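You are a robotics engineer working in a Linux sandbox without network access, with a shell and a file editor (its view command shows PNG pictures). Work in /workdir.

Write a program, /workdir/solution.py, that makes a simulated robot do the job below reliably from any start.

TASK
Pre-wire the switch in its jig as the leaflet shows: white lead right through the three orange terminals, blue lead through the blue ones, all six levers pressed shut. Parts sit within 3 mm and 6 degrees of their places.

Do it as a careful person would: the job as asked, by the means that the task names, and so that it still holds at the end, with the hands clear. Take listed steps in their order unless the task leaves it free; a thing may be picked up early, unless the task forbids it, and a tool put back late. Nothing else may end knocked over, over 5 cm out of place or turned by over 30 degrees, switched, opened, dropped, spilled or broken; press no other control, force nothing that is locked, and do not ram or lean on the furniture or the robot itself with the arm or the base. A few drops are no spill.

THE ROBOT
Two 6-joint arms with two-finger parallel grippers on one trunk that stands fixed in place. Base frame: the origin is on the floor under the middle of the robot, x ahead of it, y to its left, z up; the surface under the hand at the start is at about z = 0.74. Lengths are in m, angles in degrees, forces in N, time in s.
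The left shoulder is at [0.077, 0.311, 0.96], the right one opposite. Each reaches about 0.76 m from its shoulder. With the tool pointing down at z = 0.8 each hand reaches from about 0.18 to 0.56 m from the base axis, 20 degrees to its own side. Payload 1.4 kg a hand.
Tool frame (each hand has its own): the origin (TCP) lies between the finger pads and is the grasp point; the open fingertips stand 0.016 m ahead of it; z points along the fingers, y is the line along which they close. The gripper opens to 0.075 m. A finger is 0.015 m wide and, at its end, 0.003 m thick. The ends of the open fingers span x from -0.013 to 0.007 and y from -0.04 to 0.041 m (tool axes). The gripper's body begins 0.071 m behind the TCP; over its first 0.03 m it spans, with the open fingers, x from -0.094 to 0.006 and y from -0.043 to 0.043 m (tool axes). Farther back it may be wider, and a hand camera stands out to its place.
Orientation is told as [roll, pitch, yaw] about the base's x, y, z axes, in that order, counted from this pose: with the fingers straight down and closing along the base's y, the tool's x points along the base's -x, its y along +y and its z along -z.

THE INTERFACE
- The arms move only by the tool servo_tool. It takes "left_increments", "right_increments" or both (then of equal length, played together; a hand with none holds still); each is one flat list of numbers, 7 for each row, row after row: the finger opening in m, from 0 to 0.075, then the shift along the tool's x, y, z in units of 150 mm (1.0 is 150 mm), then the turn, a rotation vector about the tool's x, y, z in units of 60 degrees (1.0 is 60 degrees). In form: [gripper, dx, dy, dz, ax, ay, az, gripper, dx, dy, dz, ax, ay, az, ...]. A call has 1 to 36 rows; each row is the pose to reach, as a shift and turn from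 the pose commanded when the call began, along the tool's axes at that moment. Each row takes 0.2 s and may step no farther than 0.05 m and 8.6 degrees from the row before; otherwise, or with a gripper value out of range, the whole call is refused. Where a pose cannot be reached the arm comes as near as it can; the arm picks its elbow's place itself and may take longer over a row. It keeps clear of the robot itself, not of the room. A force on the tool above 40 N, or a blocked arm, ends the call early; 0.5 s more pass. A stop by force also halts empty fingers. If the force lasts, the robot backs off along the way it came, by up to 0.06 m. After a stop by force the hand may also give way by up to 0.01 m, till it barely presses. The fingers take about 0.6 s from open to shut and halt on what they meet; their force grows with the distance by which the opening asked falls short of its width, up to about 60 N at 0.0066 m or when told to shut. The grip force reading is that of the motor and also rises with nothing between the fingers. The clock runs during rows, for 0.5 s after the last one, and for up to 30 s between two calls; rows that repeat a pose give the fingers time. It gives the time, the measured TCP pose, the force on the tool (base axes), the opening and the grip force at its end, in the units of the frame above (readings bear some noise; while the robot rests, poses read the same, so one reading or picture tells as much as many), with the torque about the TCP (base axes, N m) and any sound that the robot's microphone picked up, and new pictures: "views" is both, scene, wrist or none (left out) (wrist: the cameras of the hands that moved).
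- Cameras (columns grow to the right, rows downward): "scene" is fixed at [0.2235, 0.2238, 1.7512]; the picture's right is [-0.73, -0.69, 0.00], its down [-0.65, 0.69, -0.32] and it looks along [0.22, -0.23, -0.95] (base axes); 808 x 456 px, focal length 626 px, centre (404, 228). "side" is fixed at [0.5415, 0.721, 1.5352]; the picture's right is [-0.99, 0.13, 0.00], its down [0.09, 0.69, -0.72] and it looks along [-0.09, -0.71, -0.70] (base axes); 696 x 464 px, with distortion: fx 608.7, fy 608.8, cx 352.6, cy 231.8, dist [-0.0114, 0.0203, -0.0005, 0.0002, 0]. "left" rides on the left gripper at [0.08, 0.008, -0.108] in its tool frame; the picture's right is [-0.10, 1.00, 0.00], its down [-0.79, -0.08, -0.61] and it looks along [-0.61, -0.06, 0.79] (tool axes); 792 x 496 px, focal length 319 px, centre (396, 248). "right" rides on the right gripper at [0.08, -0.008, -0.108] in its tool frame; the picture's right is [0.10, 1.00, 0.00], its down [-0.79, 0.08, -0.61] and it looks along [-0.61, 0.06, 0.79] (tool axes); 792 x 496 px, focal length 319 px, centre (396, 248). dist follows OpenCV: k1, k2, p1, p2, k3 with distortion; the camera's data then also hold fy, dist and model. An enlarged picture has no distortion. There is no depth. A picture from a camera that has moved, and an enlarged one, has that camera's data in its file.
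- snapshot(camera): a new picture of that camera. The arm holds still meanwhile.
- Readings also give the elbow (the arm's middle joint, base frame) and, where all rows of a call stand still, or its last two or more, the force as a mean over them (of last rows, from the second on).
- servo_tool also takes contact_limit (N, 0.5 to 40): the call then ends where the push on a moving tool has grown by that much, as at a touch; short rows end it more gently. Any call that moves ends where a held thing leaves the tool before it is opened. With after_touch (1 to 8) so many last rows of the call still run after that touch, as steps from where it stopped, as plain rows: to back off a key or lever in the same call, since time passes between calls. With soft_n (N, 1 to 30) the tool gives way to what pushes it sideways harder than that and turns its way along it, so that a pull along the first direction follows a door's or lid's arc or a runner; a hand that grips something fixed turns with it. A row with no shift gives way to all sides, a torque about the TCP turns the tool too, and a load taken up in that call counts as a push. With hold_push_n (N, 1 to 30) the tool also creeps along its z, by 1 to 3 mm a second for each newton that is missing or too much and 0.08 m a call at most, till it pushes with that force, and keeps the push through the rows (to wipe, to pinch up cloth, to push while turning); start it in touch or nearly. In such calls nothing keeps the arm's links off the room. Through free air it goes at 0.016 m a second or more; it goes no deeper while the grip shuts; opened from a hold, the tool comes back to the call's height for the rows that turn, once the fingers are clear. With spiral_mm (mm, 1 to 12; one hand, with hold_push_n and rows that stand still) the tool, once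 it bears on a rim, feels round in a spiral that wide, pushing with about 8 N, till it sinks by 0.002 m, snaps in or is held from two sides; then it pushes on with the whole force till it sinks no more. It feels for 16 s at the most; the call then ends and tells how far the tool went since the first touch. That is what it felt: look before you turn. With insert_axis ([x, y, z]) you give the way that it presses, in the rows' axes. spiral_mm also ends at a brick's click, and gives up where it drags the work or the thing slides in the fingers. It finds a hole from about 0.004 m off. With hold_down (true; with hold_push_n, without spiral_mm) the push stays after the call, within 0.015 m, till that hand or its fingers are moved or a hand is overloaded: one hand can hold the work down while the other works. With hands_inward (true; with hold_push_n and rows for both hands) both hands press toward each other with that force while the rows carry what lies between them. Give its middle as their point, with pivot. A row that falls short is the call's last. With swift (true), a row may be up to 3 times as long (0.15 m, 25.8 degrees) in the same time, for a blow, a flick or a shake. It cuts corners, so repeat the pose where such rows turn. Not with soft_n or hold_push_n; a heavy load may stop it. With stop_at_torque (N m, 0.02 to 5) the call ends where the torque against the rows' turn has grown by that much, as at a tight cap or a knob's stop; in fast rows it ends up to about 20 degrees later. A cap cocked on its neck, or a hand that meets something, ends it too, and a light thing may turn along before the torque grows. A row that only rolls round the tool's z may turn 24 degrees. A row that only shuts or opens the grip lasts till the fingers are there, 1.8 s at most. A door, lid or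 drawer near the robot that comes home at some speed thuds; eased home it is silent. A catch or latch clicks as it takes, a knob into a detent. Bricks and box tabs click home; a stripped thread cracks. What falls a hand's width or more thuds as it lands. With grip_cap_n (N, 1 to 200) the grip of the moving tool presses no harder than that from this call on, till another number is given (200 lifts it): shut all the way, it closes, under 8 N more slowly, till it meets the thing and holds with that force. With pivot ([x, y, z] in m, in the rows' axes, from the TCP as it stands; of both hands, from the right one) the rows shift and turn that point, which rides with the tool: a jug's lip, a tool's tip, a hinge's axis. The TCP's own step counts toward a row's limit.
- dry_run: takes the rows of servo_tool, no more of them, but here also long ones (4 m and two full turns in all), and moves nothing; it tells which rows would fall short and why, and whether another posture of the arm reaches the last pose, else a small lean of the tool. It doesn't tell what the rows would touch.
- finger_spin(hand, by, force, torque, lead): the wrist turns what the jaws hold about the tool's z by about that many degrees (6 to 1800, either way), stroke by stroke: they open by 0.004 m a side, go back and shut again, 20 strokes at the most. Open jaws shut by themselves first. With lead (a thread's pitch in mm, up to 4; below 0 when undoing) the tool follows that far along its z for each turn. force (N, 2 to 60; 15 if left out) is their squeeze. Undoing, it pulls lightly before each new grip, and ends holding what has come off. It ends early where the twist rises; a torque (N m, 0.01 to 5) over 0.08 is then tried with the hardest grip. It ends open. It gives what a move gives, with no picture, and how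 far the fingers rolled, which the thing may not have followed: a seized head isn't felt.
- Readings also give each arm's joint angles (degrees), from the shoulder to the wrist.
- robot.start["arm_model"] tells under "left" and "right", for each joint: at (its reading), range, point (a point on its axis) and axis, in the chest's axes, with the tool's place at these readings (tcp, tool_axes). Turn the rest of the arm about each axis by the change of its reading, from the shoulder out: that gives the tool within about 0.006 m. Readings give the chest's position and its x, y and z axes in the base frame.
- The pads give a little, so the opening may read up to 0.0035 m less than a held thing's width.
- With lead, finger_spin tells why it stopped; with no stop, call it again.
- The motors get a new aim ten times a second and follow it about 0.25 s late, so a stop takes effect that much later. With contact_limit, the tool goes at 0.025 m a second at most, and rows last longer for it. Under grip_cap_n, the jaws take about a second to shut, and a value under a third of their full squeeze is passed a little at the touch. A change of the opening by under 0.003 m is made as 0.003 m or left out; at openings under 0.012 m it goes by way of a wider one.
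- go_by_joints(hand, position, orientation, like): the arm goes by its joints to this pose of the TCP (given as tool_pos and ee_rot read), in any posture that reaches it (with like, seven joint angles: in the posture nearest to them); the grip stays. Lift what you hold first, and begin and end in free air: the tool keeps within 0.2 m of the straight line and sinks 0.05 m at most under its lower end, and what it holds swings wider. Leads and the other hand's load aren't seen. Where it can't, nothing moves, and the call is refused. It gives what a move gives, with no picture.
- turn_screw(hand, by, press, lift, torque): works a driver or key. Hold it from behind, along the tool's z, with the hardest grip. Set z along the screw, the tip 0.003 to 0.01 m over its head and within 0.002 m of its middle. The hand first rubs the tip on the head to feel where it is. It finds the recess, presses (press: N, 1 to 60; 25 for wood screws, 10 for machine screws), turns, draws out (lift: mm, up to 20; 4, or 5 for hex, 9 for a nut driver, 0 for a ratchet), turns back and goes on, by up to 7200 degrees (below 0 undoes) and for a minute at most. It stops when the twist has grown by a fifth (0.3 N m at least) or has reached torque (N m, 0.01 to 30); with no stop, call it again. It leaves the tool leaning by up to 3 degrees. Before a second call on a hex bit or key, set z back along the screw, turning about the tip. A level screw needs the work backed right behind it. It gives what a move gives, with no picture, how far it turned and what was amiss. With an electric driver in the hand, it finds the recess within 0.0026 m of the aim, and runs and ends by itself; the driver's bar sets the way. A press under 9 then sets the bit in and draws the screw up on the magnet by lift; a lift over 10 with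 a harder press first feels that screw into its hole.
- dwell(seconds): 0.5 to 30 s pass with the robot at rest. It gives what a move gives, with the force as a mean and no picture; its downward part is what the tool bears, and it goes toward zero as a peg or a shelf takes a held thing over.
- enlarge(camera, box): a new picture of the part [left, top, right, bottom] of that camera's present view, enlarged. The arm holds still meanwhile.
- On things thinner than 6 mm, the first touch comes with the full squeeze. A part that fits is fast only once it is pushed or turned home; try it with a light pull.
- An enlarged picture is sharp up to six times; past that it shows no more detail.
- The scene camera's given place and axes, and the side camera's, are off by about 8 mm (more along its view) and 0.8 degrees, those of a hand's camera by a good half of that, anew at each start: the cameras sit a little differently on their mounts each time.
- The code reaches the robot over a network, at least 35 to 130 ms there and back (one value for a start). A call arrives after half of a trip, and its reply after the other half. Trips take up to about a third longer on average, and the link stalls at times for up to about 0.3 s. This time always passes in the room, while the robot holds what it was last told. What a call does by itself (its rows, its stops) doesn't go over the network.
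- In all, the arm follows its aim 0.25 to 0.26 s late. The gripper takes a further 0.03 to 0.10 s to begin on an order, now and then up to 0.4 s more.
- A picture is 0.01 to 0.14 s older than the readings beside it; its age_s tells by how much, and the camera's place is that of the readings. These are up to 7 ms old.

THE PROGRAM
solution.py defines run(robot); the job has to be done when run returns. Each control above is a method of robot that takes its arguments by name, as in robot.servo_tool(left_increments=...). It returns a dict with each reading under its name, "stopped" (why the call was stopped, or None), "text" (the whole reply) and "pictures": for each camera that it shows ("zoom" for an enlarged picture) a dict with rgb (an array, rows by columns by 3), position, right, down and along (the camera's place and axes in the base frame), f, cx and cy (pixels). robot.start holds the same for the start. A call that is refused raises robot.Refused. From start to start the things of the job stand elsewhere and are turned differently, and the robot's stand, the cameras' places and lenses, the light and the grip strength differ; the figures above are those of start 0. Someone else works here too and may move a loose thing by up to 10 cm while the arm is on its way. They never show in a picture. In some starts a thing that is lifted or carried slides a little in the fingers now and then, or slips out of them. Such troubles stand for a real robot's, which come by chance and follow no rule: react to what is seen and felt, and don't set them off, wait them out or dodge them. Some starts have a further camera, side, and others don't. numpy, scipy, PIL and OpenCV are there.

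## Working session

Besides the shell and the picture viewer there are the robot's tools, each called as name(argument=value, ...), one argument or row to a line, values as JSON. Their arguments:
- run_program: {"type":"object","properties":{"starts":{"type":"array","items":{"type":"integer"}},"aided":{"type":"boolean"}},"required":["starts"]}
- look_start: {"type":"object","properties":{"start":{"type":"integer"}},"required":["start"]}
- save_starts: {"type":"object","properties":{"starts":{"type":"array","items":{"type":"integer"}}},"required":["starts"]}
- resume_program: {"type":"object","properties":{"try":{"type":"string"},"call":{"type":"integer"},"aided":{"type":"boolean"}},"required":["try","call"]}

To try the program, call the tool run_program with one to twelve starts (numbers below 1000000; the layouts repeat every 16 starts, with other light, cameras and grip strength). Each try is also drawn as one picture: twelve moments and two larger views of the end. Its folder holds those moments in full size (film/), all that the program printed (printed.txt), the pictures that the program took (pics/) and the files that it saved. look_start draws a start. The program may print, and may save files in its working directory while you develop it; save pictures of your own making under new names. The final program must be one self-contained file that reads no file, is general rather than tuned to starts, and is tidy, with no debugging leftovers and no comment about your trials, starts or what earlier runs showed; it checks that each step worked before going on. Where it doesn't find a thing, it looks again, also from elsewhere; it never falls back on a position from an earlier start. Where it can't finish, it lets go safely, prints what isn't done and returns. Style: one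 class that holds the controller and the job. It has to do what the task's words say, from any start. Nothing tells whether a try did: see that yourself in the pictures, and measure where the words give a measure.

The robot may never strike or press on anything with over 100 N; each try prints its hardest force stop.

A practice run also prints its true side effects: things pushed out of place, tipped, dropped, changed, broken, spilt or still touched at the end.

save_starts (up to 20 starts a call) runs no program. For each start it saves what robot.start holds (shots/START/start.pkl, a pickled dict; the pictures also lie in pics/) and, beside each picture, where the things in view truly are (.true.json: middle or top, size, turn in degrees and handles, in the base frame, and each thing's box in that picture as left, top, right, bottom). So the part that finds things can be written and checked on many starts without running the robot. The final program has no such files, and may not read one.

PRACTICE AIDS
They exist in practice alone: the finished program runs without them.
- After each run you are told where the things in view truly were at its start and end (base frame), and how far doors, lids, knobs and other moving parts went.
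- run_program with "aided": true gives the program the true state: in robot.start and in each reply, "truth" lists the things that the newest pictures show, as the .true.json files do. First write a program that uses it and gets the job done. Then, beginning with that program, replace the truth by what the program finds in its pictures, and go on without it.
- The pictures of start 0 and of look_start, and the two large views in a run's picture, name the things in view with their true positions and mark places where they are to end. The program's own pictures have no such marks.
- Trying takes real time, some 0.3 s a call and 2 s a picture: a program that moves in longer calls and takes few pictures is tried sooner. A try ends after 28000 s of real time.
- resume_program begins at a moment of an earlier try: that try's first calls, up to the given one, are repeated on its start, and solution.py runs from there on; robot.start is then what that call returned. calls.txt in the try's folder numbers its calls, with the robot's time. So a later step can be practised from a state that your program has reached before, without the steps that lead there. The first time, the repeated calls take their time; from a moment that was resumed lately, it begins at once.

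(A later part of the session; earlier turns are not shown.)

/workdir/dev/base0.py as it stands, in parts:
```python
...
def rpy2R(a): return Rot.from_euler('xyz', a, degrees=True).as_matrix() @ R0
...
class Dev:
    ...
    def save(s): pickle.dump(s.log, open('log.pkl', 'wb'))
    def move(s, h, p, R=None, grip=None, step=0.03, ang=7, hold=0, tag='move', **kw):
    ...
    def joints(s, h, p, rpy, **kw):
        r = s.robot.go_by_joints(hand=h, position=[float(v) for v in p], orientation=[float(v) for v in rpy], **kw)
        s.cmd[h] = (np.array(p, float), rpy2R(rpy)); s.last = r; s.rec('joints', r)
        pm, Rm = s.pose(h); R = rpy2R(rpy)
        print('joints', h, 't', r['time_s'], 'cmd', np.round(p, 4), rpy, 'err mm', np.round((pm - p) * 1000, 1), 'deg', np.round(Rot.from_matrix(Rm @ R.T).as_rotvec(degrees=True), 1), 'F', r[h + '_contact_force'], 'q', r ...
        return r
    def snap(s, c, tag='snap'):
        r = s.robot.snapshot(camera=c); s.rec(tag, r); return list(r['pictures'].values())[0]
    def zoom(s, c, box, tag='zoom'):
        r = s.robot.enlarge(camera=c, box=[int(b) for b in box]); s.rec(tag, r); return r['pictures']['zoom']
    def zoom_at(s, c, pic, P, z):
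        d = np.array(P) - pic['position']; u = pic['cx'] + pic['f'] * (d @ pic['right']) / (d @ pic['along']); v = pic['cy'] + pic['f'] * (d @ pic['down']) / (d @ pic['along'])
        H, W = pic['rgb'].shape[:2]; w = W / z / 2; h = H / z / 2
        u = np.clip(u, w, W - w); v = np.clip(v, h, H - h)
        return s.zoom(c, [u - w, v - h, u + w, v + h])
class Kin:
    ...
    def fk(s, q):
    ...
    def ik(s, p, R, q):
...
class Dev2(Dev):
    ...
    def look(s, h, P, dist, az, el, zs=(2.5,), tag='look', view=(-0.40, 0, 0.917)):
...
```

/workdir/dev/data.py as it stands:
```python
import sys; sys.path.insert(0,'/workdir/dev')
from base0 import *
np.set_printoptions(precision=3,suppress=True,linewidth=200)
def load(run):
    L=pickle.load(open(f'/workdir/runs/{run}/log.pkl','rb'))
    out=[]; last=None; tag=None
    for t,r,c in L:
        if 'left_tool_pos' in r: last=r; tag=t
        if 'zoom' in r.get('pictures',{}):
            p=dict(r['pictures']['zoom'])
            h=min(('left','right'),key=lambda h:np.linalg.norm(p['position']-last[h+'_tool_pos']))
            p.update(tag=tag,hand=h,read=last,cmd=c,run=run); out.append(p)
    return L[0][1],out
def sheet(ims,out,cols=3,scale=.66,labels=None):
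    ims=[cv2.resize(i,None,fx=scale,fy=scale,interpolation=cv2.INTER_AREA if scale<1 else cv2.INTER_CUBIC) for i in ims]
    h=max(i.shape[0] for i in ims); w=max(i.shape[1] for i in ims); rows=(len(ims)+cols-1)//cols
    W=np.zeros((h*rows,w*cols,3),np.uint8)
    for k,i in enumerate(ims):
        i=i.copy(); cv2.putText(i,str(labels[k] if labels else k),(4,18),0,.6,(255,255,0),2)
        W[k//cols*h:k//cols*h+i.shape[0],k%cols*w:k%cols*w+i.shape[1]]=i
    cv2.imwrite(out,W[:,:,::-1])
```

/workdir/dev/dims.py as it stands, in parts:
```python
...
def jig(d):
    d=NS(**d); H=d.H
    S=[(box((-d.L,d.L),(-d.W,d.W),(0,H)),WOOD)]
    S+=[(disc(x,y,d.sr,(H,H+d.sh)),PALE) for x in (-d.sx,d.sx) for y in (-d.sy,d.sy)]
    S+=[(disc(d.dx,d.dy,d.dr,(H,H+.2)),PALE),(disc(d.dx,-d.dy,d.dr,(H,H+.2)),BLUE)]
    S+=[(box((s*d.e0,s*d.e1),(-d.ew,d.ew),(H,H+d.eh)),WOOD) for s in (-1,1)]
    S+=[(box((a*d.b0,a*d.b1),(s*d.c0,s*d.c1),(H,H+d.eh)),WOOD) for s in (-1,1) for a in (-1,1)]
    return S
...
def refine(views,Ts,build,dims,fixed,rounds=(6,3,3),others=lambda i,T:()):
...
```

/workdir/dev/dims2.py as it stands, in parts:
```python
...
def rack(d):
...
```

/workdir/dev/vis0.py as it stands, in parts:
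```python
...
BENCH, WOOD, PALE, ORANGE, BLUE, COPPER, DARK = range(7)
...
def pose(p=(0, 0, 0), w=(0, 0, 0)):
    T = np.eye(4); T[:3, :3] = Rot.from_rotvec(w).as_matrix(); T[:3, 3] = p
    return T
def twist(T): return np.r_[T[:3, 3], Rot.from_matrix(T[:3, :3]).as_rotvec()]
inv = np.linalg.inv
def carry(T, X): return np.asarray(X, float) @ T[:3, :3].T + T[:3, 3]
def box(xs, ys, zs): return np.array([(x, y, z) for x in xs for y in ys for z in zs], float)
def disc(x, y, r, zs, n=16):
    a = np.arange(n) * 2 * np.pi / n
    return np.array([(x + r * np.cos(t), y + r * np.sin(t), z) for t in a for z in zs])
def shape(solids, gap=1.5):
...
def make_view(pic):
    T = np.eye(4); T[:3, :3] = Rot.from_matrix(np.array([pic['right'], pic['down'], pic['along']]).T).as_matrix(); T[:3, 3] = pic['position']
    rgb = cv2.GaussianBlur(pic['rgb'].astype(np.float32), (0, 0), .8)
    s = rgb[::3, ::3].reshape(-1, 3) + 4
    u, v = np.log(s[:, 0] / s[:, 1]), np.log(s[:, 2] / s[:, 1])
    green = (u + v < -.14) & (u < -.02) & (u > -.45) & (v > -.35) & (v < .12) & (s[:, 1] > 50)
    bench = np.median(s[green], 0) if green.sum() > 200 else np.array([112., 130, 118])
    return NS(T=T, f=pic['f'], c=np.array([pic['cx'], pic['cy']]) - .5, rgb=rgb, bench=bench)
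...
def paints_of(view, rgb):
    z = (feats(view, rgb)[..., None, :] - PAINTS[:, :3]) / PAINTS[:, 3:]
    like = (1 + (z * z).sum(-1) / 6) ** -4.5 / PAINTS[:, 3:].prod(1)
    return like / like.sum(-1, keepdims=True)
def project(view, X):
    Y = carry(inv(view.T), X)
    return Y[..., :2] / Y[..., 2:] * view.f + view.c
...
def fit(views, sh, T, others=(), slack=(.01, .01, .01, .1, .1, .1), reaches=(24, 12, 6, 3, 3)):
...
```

View /tmp/a.png

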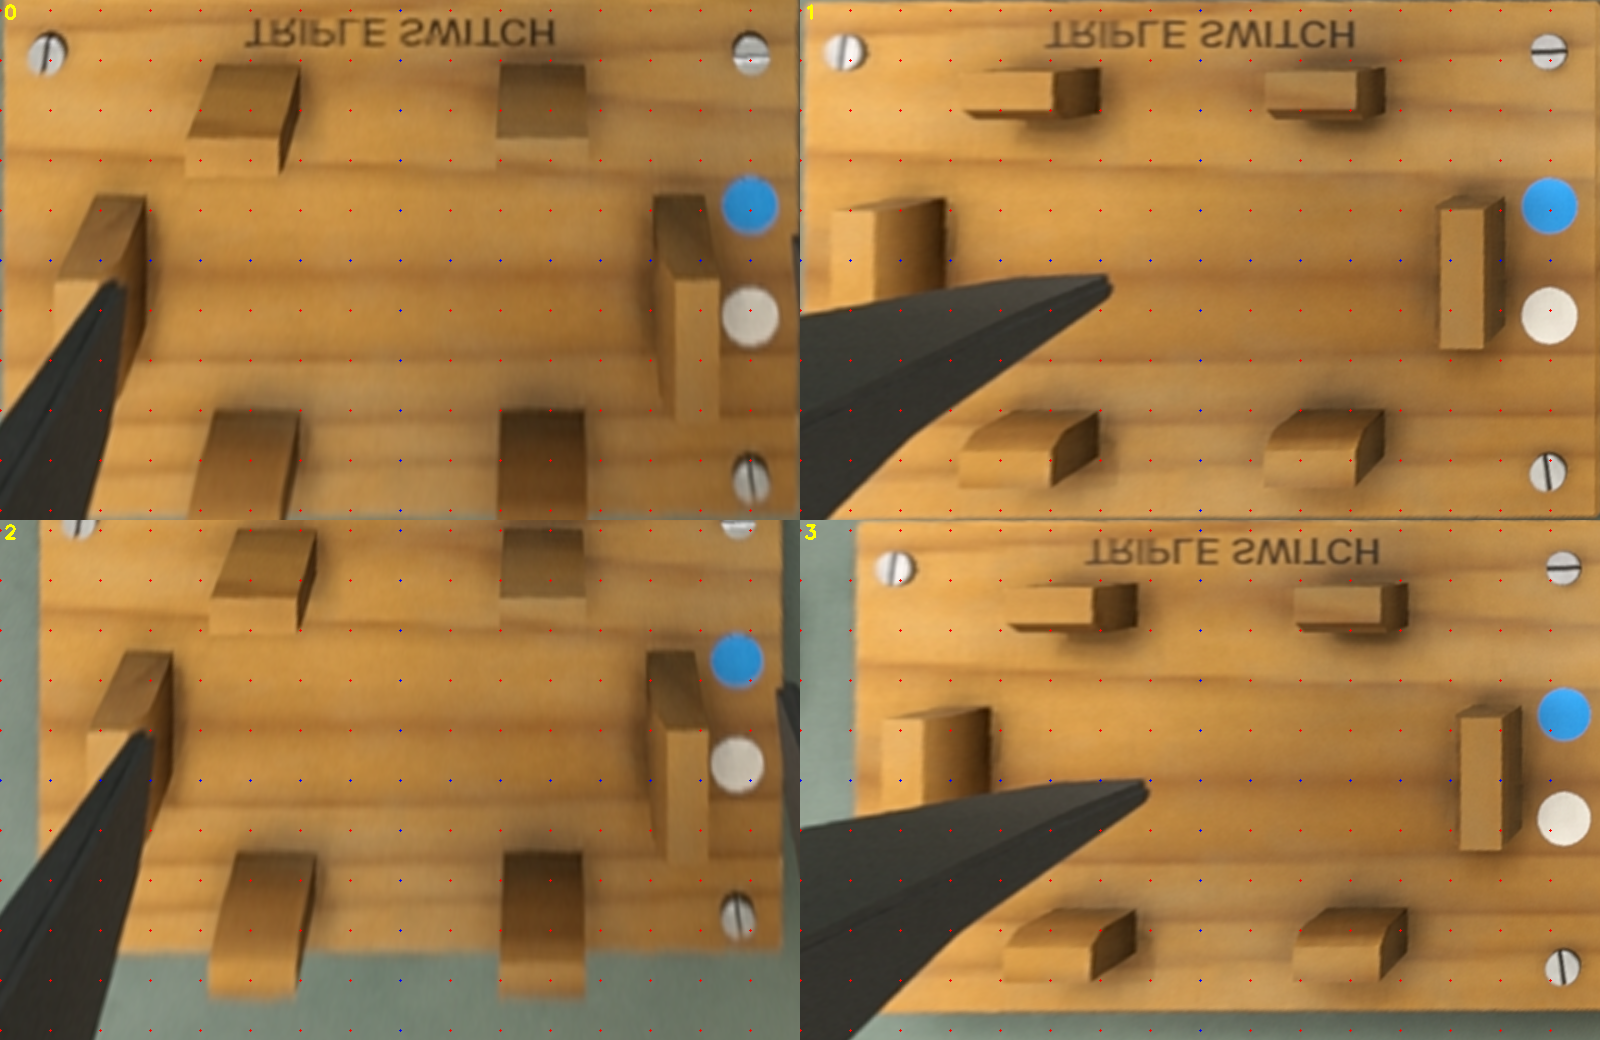

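```bash
cd /workdir; cat > dev/cal1.py <<'EOF'
from dims2 import *
dj,_=pickle.load(open('/tmp/jig.pkl','rb')); dj={k:v*80/75 for k,v in dj.items()}; dj.update(e0=52,e1=61,ew=13,eh=12,b0=20,b1=37.3,c0=31,c1=39)
dsw,Tsw=pickle.load(open('/tmp/sw2.pkl','rb')); dr,Tr=pickle.load(open('/tmp/rack.pkl','rb'))
sh=shape(jig(dj)); obs={'left':[],'right':[]}; V=[];Ts=[]
for i,p in enumerate(P):
    v=make_view(p)
    if p['tag']=='jig':
        f=fit([v],sh,pose([.47,-.105,.74],[0,0,-1.54]) if p['hand']=='right' else pose([.47,-.1,.755],[-.02,-.06,-1.57]),reaches=(40,30,20,12,6,3,3)); T=f.T
        if i<18 or i>54: V.append(v); Ts.append(T)
    elif p['tag']=='switch':
        if i in (50,53): continue
        T=Tsw[i-42]
    else: T=Tr[i]
    obs[p['hand']].append((i,p['tag'],inv(v.T)@T,v.T,p['read']))
dj,_=refine(V,Ts,jig,dj,['L','e0','ew','b0','b1','c0'])
pickle.dump((st,obs),open('/tmp/obs.pkl','wb'))
EOF
python3 dev/cal1.py; cat > dev/cal2.py <<'EOF'
from data import *
from vis0 import *
from scipy.optimize import least_squares
np.set_printoptions(precision=2)
st,obs=pickle.load(open('/tmp/obs.pkl','rb'))
for h in ('right','left'):
    K=Kin(st['arm_model'][h],np.array(st['chest position'])); O=obs[h]; Q=[];M=[];tau=[];D=[]
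    for i,tag,CT,C,r in O:
        q=K.ik(np.array(r[h+'_tool_pos']),rpy2R(r[h+'_ee_rot']),np.radians(np.array(r[h+'_joint angles'])[K.idx])); p,R,J=K.fk(q)
        T=np.eye(4);T[:3,:3]=R;T[:3,3]=p; M.append(twist(inv(T)@C)); 
        D.append(np.sign(q-Q[-1])*(np.abs(q-Q[-1])>.004)+D[-1]*(np.abs(q-Q[-1])<=.004) if Q else np.zeros(6)); Q.append(q)
        com=[(K.pts[1]+K.pts[2])/2,(K.pts[2]+K.pts[3])/2,K.pts[4],p+R@[-.04,0,-.12]]; m=[1.4,1.,.8,.9]; first=[1,2,3,5]
        tau.append([sum(mk*K.axs[j]@np.cross(c-K.pts[j],[0,0,-9.81]) for c,mk,f in zip(com,m,first) if f>=j) for j in range(6)])
    M=np.array(M); print('mount',M.mean(0)*[1e3,1e3,1e3,1,1,1],M.std(0)*1e3); M0=pose(M.mean(0)[:3],M.mean(0)[3:]); tau=np.array(tau); print(tau.mean(0),tau.std(0))
    def res(x,mode):
        out=[]
        W={'rack':pose([.43,-.29,.74],[0,0,-np.pi/2]),'switch':pose([.438,.061,.74],[0,0,np.radians(129)]),'jig':pose([.48+x[24]*.001,-.11+x[25]*.001,.74],[0,0,-np.pi/2])}
        for (i,tag,CT,C,r),q,t,d in zip(O,Q,tau,D):
            p,R,J=K.fk(q+np.radians(x[:6]+(mode>0)*x[12:18]*t-(mode>1)*x[18:24]*d)); T=np.eye(4);T[:3,:3]=R;T[:3,3]=p
            e=twist(inv(W[tag])@T@M0@pose(x[6:9]*.001,np.radians(x[9:12]))@CT); out.append(np.r_[e[:3]*1000,np.degrees(e[3:])*2])
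        return np.r_[np.ravel(out),x*.05]
    for mode in range(3):
        r=least_squares(res,np.zeros(26),args=(mode,),loss='soft_l1'); e=r.fun[:-26].reshape(-1,6)/[1,1,1,2,2,2]
        print(h,mode,'rms',np.sqrt((e**2).mean(0)),'\n  off',r.x[:6],'cam',r.x[6:12],'flex',r.x[12:18],'back',r.x[18:24],'jig',r.x[24:])
    if h=='right': print(np.c_[[o[0] for o in O],e][::2])
EOF
python3 dev/cal2.py
```

```text
rms 0.45521112782874346 {'L': 80.0, 'W': 51.79, 'H': 18.07, 'sx': 70.31, 'sy': 42.33, 'sr': 3.15, 'sh': 2.12, 'dx': 70.34, 'dy': 11.07, 'dr': 5.66, 'e0': 52.0, 'e1': 61.42, 'ew': 13.0, 'eh': 12.64, 'b0': 20.0, 'b1': 37.3, 'c0': 31.0, 'c1': 39.15}
mount [  80.02   -7.14 -108.27   -0.54   -0.49    1.42] [0.39 0.44 0.29 1.06 2.05 1.11]
[ 0.   10.38  5.47  0.34 -0.01 -0.  ] [0.   1.13 0.14 0.2  0.04 0.  ]
right 0 rms [0.86 0.79 1.06 0.21 0.26 0.18] 
  off [-0.61 -1.76  2.57 -3.07 -1.17  1.04] cam [ 0.54 -3.8  -3.44 -0.06 -0.44  0.02] flex [-0. -0. -0.  0.  0. -0.] back [0. 0. 0. 0. 0. 0.] jig [-0.86  8.08]
right 1 rms [0.83 0.64 0.7  0.22 0.28 0.18] 
  off [-0.59 -4.53  3.74 -2.77 -1.18  1.06] cam [ 0.54 -6.38 -0.26 -0.01 -0.48 -0.01] flex [-0.    0.2  -0.21  0.97  3.28  0.94] back [-0. -0.  0. -0.  0. -0.] jig [-2.1   7.76]
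right 2 rms [0.58 0.54 0.64 0.23 0.27 0.11] 
  off [-0.62 -4.55  3.37 -2.83 -1.28  1.11] cam [ 0.61 -5.9  -0.63  0.   -0.46 -0.1 ] flex [-0.    0.21 -0.13  0.88  3.9  -0.03] back [0.12 0.04 0.01 0.02 0.1  0.08] jig [-2.39  8.21]
[[ 0.   -0.79  0.26 -0.05  0.08 -0.33  0.18]
 [ 2.   -0.19  0.63 -1.67  0.29 -0.16 -0.19]
 [ 4.    1.49  0.2   0.58  0.55 -0.66  0.13]
 [ 6.    1.3  -0.17  0.7  -0.15 -0.21 -0.05]
 [ 8.    0.27 -0.24  1.61  0.15 -0.18  0.09]
 [10.   -0.14  0.81 -0.49  0.19  0.03  0.18]
 [12.    0.15 -0.24  0.33 -0.24  0.09 -0.04]
 [14.    0.02  0.05  0.19 -0.41  0.06  0.01]
 [16.    0.59  0.02  0.22 -0.26  0.06  0.13]
 [18.   -0.24 -0.36 -0.34 -0.09  0.1   0.08]
 [20.   -1.15 -0.75  0.71 -0.1  -0.11  0.22]
 [22.   -0.19 -0.14 -0.04 -0.14  0.12  0.  ]
 [24.    0.18  0.54 -0.76 -0.12  0.29  0.15]
 [26.    0.5   0.26  0.58 -0.24 -0.07 -0.11]
 [28.   -0.04  0.69 -1.23  0.09  0.44 -0.01]
 [30.    0.6  -0.26  0.37 -0.21 -0.14 -0.1 ]
 [32.   -0.43  0.32 -0.58  0.05  0.33  0.05]
 [34.    0.16  0.35 -0.47 -0.02  0.15 -0.01]
 [36.    0.05 -0.8   0.7  -0.24 -0.11 -0.05]
 [38.   -0.96 -0.29 -0.16 -0.04  0.21  0.17]
 [40.    0.54 -0.17  0.8  -0.31 -0.13 -0.06]]
mount [  79.5     8.42 -108.05   -0.5    -0.55    1.6 ] [0.57 0.77 0.48 1.85 3.43 2.63]
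[ 0.   10.32  5.43  0.69 -0.01  0.  ] [0.   2.38 0.51 0.41 0.1  0.  ]
left 0 rms [7.56 2.93 2.1  0.45 0.34 0.22] 
  off [-0.46  1.24 -1.95  3.15  1.26  2.22] cam [-2.43  2.55  9.66  0.26 -2.42  2.53] flex [ 0.  0. -0.  0.  0. -0.] back [ 0.  0.  0. -0. -0.  0.] jig [-5.93  2.67]
left 1 rms [4.84 1.68 0.97 0.32 0.8  0.32] 
  off [-0.66  3.64 -2.86  2.27  0.52  1.9 ] cam [-2.23  4.16  7.65  0.33 -1.94  2.8 ] flex [ 0.   -0.18  0.13  0.44 -5.12 -1.21] back [ 0.  0. -0.  0. -0. -0.] jig [-4.89  4.45]
left 2 rms [4.52 1.25 0.75 0.27 0.6  0.33] 
  off [-0.66  4.07 -4.56  2.98  0.67  1.89] cam [-2.19  3.51  6.96  0.09 -1.97  2.61] flex [-0.   -0.16  0.24  0.61 -4.97 -0.25] back [ 0.32 -0.63 -1.24 -0.9   0.37  0.26] jig [-5.04  6.17]
```

```bash
cd /workdir; cat dev/base0.py > solution.py; cat >> solution.py <<'EOF'
def run(robot):
    d = Dev2(robot)
    d.joints('left', [0.28, 0.25, 0.9], [0,0,0]); d.move('left', [0.28, 0.25, 0.9], hold=2)
    p = np.array([0.36, -0.12, 0.86])
    d.joints('right', p, [0,0,0]); d.move('right', p, hold=2)
    for h in ('left','right'):
        for g in (0.075, 0.05, 0.03, 0.012, 0.0):
            d.move(h, d.cmd[h][0], grip=g, hold=4, tag='own'); print(d.last[h+'_gripper_width'], d.last[h+'_grasp_force'])
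            d.zoom(h, [266, 160, 526, 323] if g>0.04 else [316,180,476,280])
        d.snap(h)
    d.move('left', d.cmd['left'][0], grip=0.075, hold=3)
    P = p + [0, 0, 0.01]
    pic = d.look('left', P, 0.26, -70, 5, (), 'ext', view=(-0.2,0,0.98))
    for yaw, g in ((20, 0), (65, 0), (110, 0), (110, 0.02), (-25, 0.02), (-70, 0), (-70, 0.02), (20, 0.075)):
        d.move('right', p, rpy2R([0,0,yaw]), grip=g, hold=4, tag='ext')
        d.zoom_at('left', pic, P + [0,0,0.02], 2.4)
    d.save()
EOF
```

```text
(no output)
```

run_program(
  starts=[12],
  aided=true,
)

```text
start 12: the program ran to its end; ended at 52 s after 45 calls; force stops 0; side effects: none; picture: runs/006_start12/film.png
truly, at the start (base frame, m): lever-terminal switch middle [0.46, 0.137, 0.754], turned 90.0 degrees; white bridge lead middle [0.452, -0.24, 0.765], turned -90.0 degrees; blue bridge lead middle [0.408, -0.24, 0.765], turned -90.0 degrees; grey bell push module middle [0.42, 0.34, 0.757], turned -90.0 degrees; white socket module middle [0.42, 0.285, 0.757], turned -90.0 degrees; red pigtail middle [0.511, 0.334, 0.788], turned -90.0 degrees; brown pigtail middle [0.512, 0.302, 0.788], turned -90.0 degrees; cream switch module middle [0.42, 0.23, 0.757], turned -90.0 degrees; white pigtail middle [0.512, 0.268, 0.788], turned -90.0 degrees; blue pigtail middle [0.547, 0.333, 0.788], turned -90.0 degrees; green pigtail middle [0.547, 0.3, 0.788], turned -90.0 degrees; black pigtail middle [0.548, 0.268, 0.788], turned -90.0 degrees; first orange terminal lever middle [0.45, 0.156, 0.776], turned to 60.0 degrees (shut 0.0, open 60.0); yellow pigtail middle [0.548, 0.236, 0.788], turned -90.0 degrees; white face plate middle [0.44, 0.655, 0.757], turned -90.0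 degrees; first blue terminal lever middle [0.469, 0.156, 0.776], turned to 60.0 degrees (shut 0.0, open 60.0)
truly, at the end (base frame, m): lever-terminal switch middle [0.46, 0.137, 0.754], turned 90.0 degrees; white bridge lead middle [0.452, -0.24, 0.765], turned -90.0 degrees; blue bridge lead middle [0.408, -0.24, 0.765], turned -90.0 degrees; third orange terminal lever middle [0.45, 0.117, 0.776], turned to 60.0 degrees (shut 0.0, open 60.0); third blue terminal lever middle [0.469, 0.117, 0.776], turned to 60.0 degrees (shut 0.0, open 60.0); second orange terminal lever middle [0.45, 0.137, 0.776], turned to 60.0 degrees (shut 0.0, open 60.0); second blue terminal lever middle [0.469, 0.137, 0.776], turned to 60.0 degrees (shut 0.0, open 60.0); first orange terminal lever middle [0.45, 0.156, 0.776], turned to 60.0 degrees (shut 0.0, open 60.0); first blue terminal lever middle [0.469, 0.156, 0.776], turned to 60.0 degrees (shut 0.0, open 60.0); cream switch module middle [0.42, 0.23, 0.757], turned -90.0 degrees; triple switch leaflet middle [0.727, -0.166, 0.873], turned -110.0 degrees; white socket module middle [0.42, 0.285, 0.757], turned -90.0 degrees; yellow pigtail middle [0.548, 0.236, 0.788], turned -90.0 degrees; white pigtail middle [0.512, 0.268, 0.788], turned -90.0 degrees; black pigtail middle [0.548, 0.268, 0.788], turned -90.0 degrees; brown pigtail middle [0.512, 0.302, 0.788], turned -90.0 degrees
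truly, parts that move: first orange terminal lever turns from 0 (shut) to 60 (open) degrees: 60 at the start, 60 to 60 on the way, 60 at the end; first blue terminal lever turns from 0 (shut) to 60 (open) degrees: 60 at the start, 60 to 60 on the way, 60 at the end; second orange terminal lever turns from 0 (shut) to 60 (open) degrees: 60 at the start, 60 to 60 on the way, 60 at the end; third orange terminal lever turns from 0 (shut) to 60 (open) degrees: 60 at the start, 60 to 60 on the way, 60 at the end; second blue terminal lever turns from 0 (shut) to 60 (open) degrees: 60 at the start, 60 to 60 on the way, 60 at the end; third blue terminal lever turns from 0 (shut) to 60 (open) degrees: 60 at the start, 60 to 60 on the way, 60 at the end
[0.2 0.9 0.6] F [-0.6, -0.7, 0.6] q [27.6, 29.3, 0.0, 95.1, 56.3, 89.4, 27.0] None
0.075 0.0
own right t 17.1 cmd [ 0.36 -0.12  0.86] [0. 0. 0.] err mm [-5.7 -2.1  1.5] deg [-0.   0.8  0.7] F [-1.4, -1.2, -0.8] q [27.7, 29.3, 0.0, 95.1, 56.3, 89.7, 27.0] None
0.0499 0.0
own right t 18.9 cmd [ 0.36 -0.12  0.86] [0. 0. 0.] err mm [-5.4 -2.2  1.5] deg [0.1 0.8 0.6] F [-1.1, -0.5, -0.7] q [27.6, 29.3, 0.0, 95.1, 56.3, 89.6, 27.0] None
0.0299 0.0
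own right t 20.9 cmd [ 0.36 -0.12  0.86] [0. 0. 0.] err mm [-4.8 -2.2  1.6] deg [0.1 0.7 0.5] F [-0.8, -0.4, -0.2] q [27.6, 29.4, 0.0, 95.0, 56.1, 89.6, 27.0] None
0.0121 0.1
own right t 22.7 cmd [ 0.36 -0.12  0.86] [0. 0. 0.] err mm [-4.3 -1.7  1.9] deg [0.1 0.6 0.6] F [-0.9, -1.1, 0.0] q [27.6, 29.4, 0.0, 94.9, 56.2, 89.6, 27.0] None
0.0 42.9
move left t 24.6 cmd [0.28 0.25 0.9 ] [0. 0. 0.] err mm [-0.3  0.8 -0.8] deg [ 0.1  0.6 -0.3] F [0.3, 0.5, -0.5] q [10.6, 2.9, 0.0, 120.5, 57.2, 90.0, 10.3] None
ext left t 28.4 cmd [ 0.313  -0.0142  0.9649] [  0.  -61.4 -70. ] err mm [4.9 3.1 8.1] deg [-0.4 -0.1  1.3] F [0.3, -0.6, 0.2] q [42.4, -6.6, 0.0, 132.2, -4.8, 67.0, -13.1] None
ext right t 30.4 cmd [ 0.36 -0.12  0.86] [ 0.  0. 20.] err mm [-3.7 -2.6  3.1] deg [ 0.3  0.1 -1.1] F [-1.4, -1.3, -0.4] q [29.4, 29.7, 0.0, 94.0, 56.2, 89.7, 10.5] None
ext right t 33.2 cmd [ 0.36 -0.12  0.86] [ 0.  0. 65.] err mm [ 3.4 -0.1  1.8] deg [ 0.4  0.1 -1.3] F [0.3, 0.4, 0.7] q [34.0, 30.2, 0.0, 93.5, 56.2, 89.7, -29.7] None
ext right t 36.0 cmd [ 0.36 -0.12  0.86] [  0.   0. 110.] err mm [-0.1 -1.8 -5.3] deg [-0.5  1.1 -0.9] F [1.4, 0.2, 0.1] q [37.5, 25.8, 0.0, 102.0, 53.4, 89.7, -71.6] None
ext right t 37.9 cmd [ 0.36 -0.12  0.86] [  0.   0. 110.] err mm [ 0.  -1.6 -5.6] deg [-0.5  1.  -0.9] F [1.5, 0.8, -0.9] q [37.5, 25.8, 0.0, 102.0, 53.3, 89.7, -71.6] None
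ext right t 43.3 cmd [ 0.36 -0.12  0.86] [  0.   0. -25.] err mm [-2.6  2.4 -5.1] deg [-0.3  1.3  1.2] F [1.6, 0.2, 0.1] q [25.9, 29.1, 0.0, 97.2, 55.1, 89.7, 49.7] None
ext right t 46.1 cmd [ 0.36 -0.12  0.86] [  0.   0. -70.] err mm [-2.8  2.4 -3.8] deg [-0.1  1.1  1.1] F [1.0, 0.8, 0.2] q [24.2, 22.3, 0.0, 106.8, 52.0, 89.7, 93.1] None
ext right t 48.3 cmd [ 0.36 -0.12  0.86] [  0.   0. -70.] err mm [-2.7  2.3 -3.8] deg [-0.1  1.1  1. ] F [-0.4, 1.0, -0.4] q [24.1, 22.3, 0.0, 106.9, 52.0, 89.7, 93.1] None
ext right t 52.3 cmd [ 0.36 -0.12  0.86] [ 0.  0. 20.] err mm [-0.6 -1.2  2.1] deg [ 0.5 -0.3 -1. ] F [-1.5, -1.6, -0.2] q [29.4, 30.1, 0.0, 93.5, 55.8, 89.7, 10.4] None
```

```bash
cd /workdir; python3 - <<'EOF'
import sys; sys.path.insert(0,'/workdir/dev')
from data import *
st,P=load('006_start12')
print([(i,p['tag'],p['hand']) for i,p in enumerate(P)])
L=pickle.load(open('runs/006_start12/log.pkl','rb'))
full=[r['pictures']['right']['rgb'] for t,r,c in L if t=='snap' and 'right' in r['pictures']]
I=[5,8,9,10,12,13,15,16]
g=lambda im:(255*(im/255.)**.6).astype(np.uint8)
sheet([g(P[i]['rgb']) for i in I]+[g(full[0])],'/tmp/a.png',3,.66,I+['full'])
EOF
```

```text
[(0, 'own', 'left'), (1, 'own', 'left'), (2, 'own', 'left'), (3, 'own', 'left'), (4, 'own', 'left'), (5, 'own', 'right'), (6, 'own', 'right'), (7, 'own', 'right'), (8, 'own', 'right'), (9, 'own', 'right'), (10, 'ext', 'left'), (11, 'ext', 'left'), (12, 'ext', 'left'), (13, 'ext', 'left'), (14, 'ext', 'left'), (15, 'ext', 'left'), (16, 'ext', 'left'), (17, 'ext', 'left')]
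```

View /tmp/a.png

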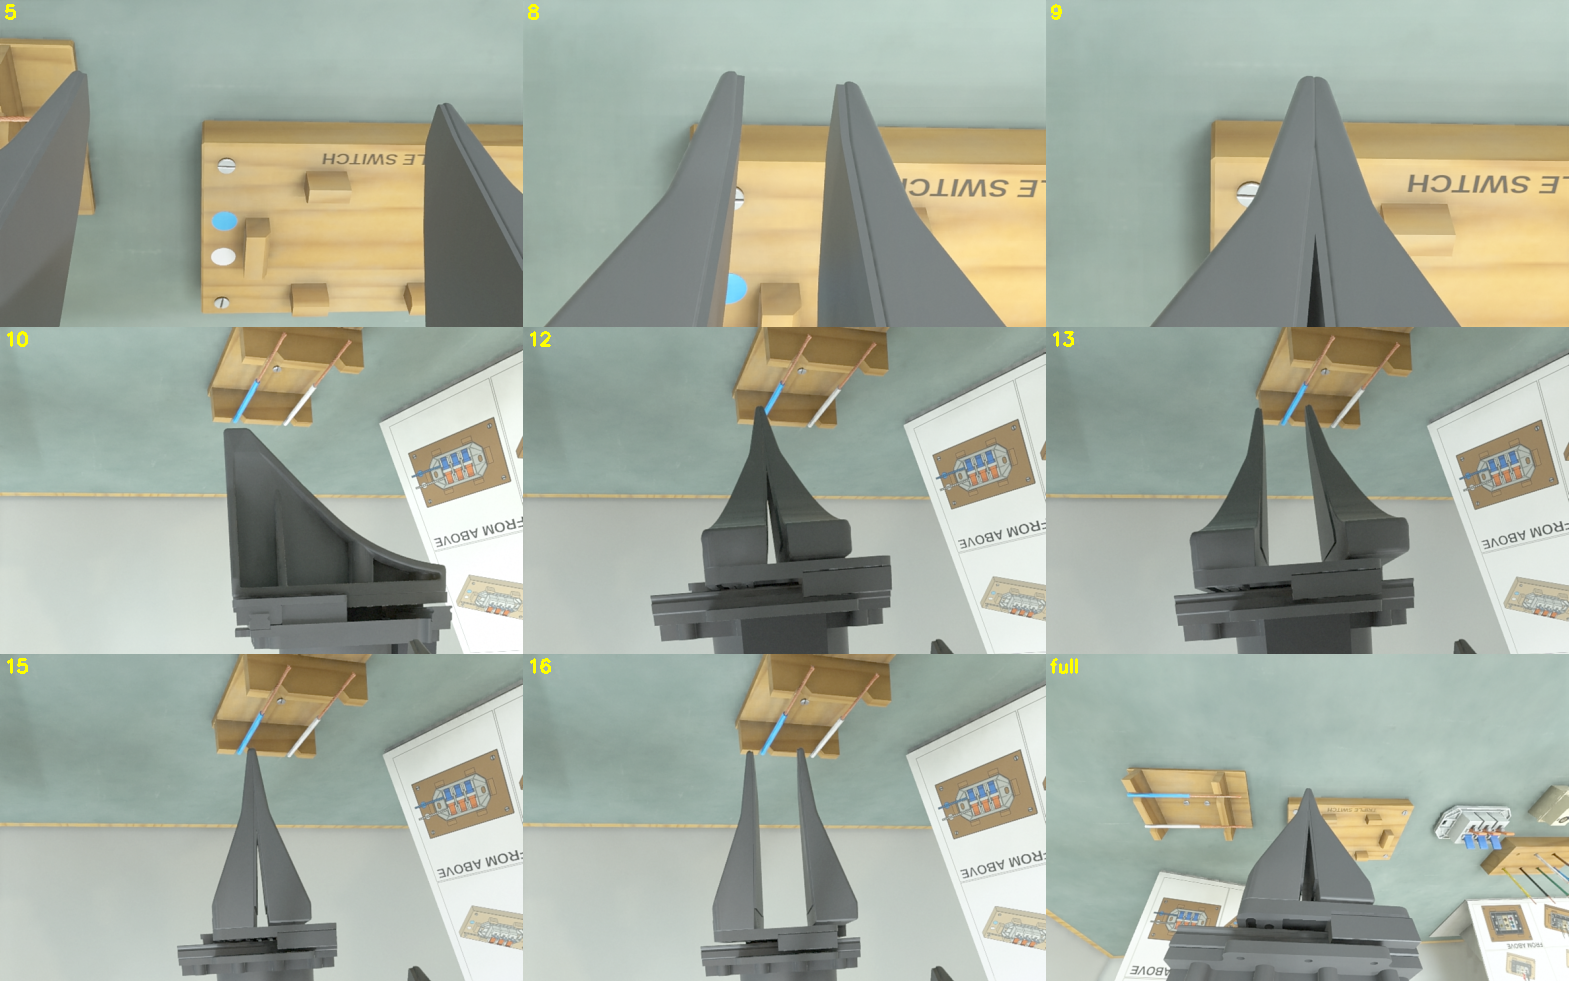

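```bash
cd /workdir; cat >> dev/vis0.py <<'EOF'

def shape2(solids, gap=1.5):
    sh = shape(solids, gap); sh.corners = [V * .001 for V, _ in solids]
    return sh
def search(view, sh, T, reach, turns, cell=.002, count=3):
    """Best places for the shape, slid and turned about the vertical from pose T."""
    corners = carry(T, np.vstack(sh.corners)); z = np.mean([carry(T, V)[:, 2].max() for V in sh.corners])
    half = int(np.linalg.norm(corners[:, :2] - T[:2, 3], axis=1).max() / cell * 1.25) + 6
    n = np.ceil(np.broadcast_to(reach, 2) / cell).astype(int) + half
    X, Y = np.meshgrid(np.arange(-n[0], n[0] + 1), np.arange(-n[1], n[1] + 1))
    grid = np.dstack([X * cell + T[0, 3], Y * cell + T[1, 3], X * 0 + z]); eye = view.T[:3, 3]
    uv = project(view, grid).astype(np.float32); uv[(grid - eye) @ view.T[:3, 2] < .01] = -9
    P = paints_of(view, cv2.remap(view.rgb, uv, None, cv2.INTER_LINEAR)).astype(np.float32)
    P = cv2.GaussianBlur(P, (0, 0), .7); best, turn = None, None
    for a in turns:
        Q = pose(T[:3, 3]) @ pose(w=(0, 0, a)) @ pose(-T[:3, 3]) @ T
        label = np.zeros((2 * half + 1,) * 2, np.uint8)
        for V, paint in sorted(zip([carry(Q, V) for V in sh.corners], sh.paint), key=lambda s: s[0][:, 2].max()):
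            flat = eye[:2] + (V[:, :2] - eye[:2]) * ((z - eye[2]) / (V[:, 2:] - eye[2]))
            hull = cv2.convexHull((((flat - T[:2, 3]) / cell + half) * 16).astype(np.int32))
            cv2.fillConvexPoly(label, hull, int(paint), cv2.LINE_8, 4)
        ring = cv2.dilate(label, np.ones((9, 9))).astype(bool) & ~cv2.dilate(label, np.ones((3, 3))).astype(bool)
        layers = [(P[..., c], label == c) for c in np.unique(label)[1:]] + [(1 - P[..., sh.paint[0]], ring)] * 3
        score = np.mean([np.log(cv2.matchTemplate(np.ascontiguousarray(p), m.astype(np.float32) / m.sum(), cv2.TM_CCORR).clip(0) + .02) for p, m in layers], 0)
        if best is None: best, turn = score, np.full(score.shape, a)
        turn[score > best] = a; best = np.maximum(best, score)
    found = []
    for _ in range(count):
        i, j = np.unravel_index(best.argmax(), best.shape)
        p = T[:3, 3] + [(j + half - n[0]) * cell, (i + half - n[1]) * cell, 0]
        found.append((np.exp(best[i, j]), pose(p) @ pose(w=(0, 0, turn[i, j])) @ pose(-T[:3, 3]) @ T))
        cv2.circle(best, (int(j), int(i)), int(.03 / cell), -9, -1)
    return found
def octagon(z): return np.vstack([box((-50, 50), (-16, 16), z), box((-38, 38), (-29, 29), z)])
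def lever(x, side, angle): return carry(pose((x, 5, 29.1), (np.radians(angle), 0, 0)), box((-5.3, 5.3), (-2, 17.1), (-1.2, 1.4))) * [1, side, 1]
def switch_solids(angles=(60,) * 6):
    S = [(octagon((8.8, 9)), PALE)] + [(box((x - 8, x + 8), (-20.9, 20.9), (9, 27.5)), PALE) for x in (-19.5, 0, 19.5)]
    return S + [(lever(x, s, a), c) for (s, c, x), a in zip([(s, c, x) for s, c in ((1, ORANGE), (-1, BLUE)) for x in (-19.5, 0, 19.5)], angles)]
def jig_solids():
    S = [(box((-80, 80), (-51.8, 51.8), (0, 18)), WOOD)]
    S += [(disc(x, y, 3.15, (18, 20.1)), PALE) for x in (-70.3, 70.3) for y in (-42.3, 42.3)]
    S += [(disc(70.3, y, 5.65, (18, 18.2)), c) for y, c in ((11, PALE), (-11, BLUE))]
    S += [(box((s * 52, s * 61.4), (-13, 13), (18, 30.6)), WOOD) for s in (-1, 1)]
    return S + [(box((a * 20, a * 37.3), (s * 31, s * 39.1), (18, 30.6)), WOOD) for s in (-1, 1) for a in (-1, 1)]
def lead_solids(paint):
    return [(disc(0, 0, 1.8, (-4, 58), 12)[:, [2, 0, 1]], paint), (disc(0, 0, .8, (-58, -4), 8)[:, [2, 0, 1]], COPPER)]
def rack_solids():
    S = [(box((-62, 62), (-42, 42), (0, 6)), WOOD)] + [(disc(x, 0, 3.15, (6, 8)), PALE) for x in (-12, 12)]
    for xs in ((-40, -32), (46, 54)):
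        S += [(np.vstack([box(xs, (-22, 22), (6, 23)), box(xs, (-16, 16), (29,))]), WOOD)]
        S += [(np.vstack([box(xs, (22, 42), (6, 23)), box(xs, (28, 42), (29,))]) * [1, s, 1], WOOD) for s in (1, -1)]
    return S
EOF
cat > dev/t_search.py <<'EOF'
from data import *
from vis0 import *
import json,time
SW=shape2(switch_solids()); JG=shape2(jig_solids())
RK=shape2(rack_solids()+[(V+[0,y,25],c) for y,p in ((22,PALE),(-22,BLUE)) for V,c in lead_solids(p)])
out={}
for s in range(16):
    st=pickle.load(open(f'shots/{s}/start.pkl','rb')); v=make_view(st['pictures']['scene']); t=time.time()
    tr={t['name']:t for t in json.load(open(f'shots/{s}/pics/000_scene.true.json'))['things']}
    line=f'{s:2d} '
    for n,sh in (('sw',SW),('jig',JG),('rack',RK)):
        F=search(v,sh,pose([.46,0,.74]),(.2,.42),np.radians(np.arange(0,360,10)))
        f=fit([v],sh,F[0][1],slack=(.01,.01,.01,.02,.02,.1),reaches=(4,3,2)); out[s,n]=f.T
        line+=f'{n} {F[0][0]:.2f}/{F[1][0]:.2f} {f.share:.2f} {f.T[:3,3]} {np.degrees(twist(f.T)[5]):.0f} | '
    print(line,tr['lever-terminal switch']['centre'][:2],tr['lever-terminal switch']['yaw'],round(time.time()-t,1))
pickle.dump(out,open('/tmp/coarse.pkl','wb'))
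EOF
python3 dev/t_search.py
```

```text
Traceback (most recent call last):
  File "/workdir/dev/t_search.py", line 12, in <module>
    F=search(v,sh,pose([.46,0,.74]),(.2,.42),np.radians(np.arange(0,360,10)))
  File "/workdir/dev/vis0.py", line 146, in search
    score = np.mean([np.log(cv2.matchTemplate(np.ascontiguousarray(p), m.astype(np.float32) / m.sum(), cv2.TM_CCORR).clip(0) + .02) for p, m in layers], 0)
                            ~~~~~~~~~~~~~~~~~^^^^^^^^^^^^^^^^^^^^^^^^^^^^^^^^^^^^^^^^^^^^^^^^^^^^^^^^^^^^^^^^^^^^^^^
cv2.error: OpenCV(4.12.0) /io/opencv/modules/imgproc/src/templmatch.cpp:1168: error: (-215:Assertion failed) (depth == CV_8U || depth == CV_32F) && type == _templ.type() && _img.dims() <= 2 in function 'matchTemplate'
```

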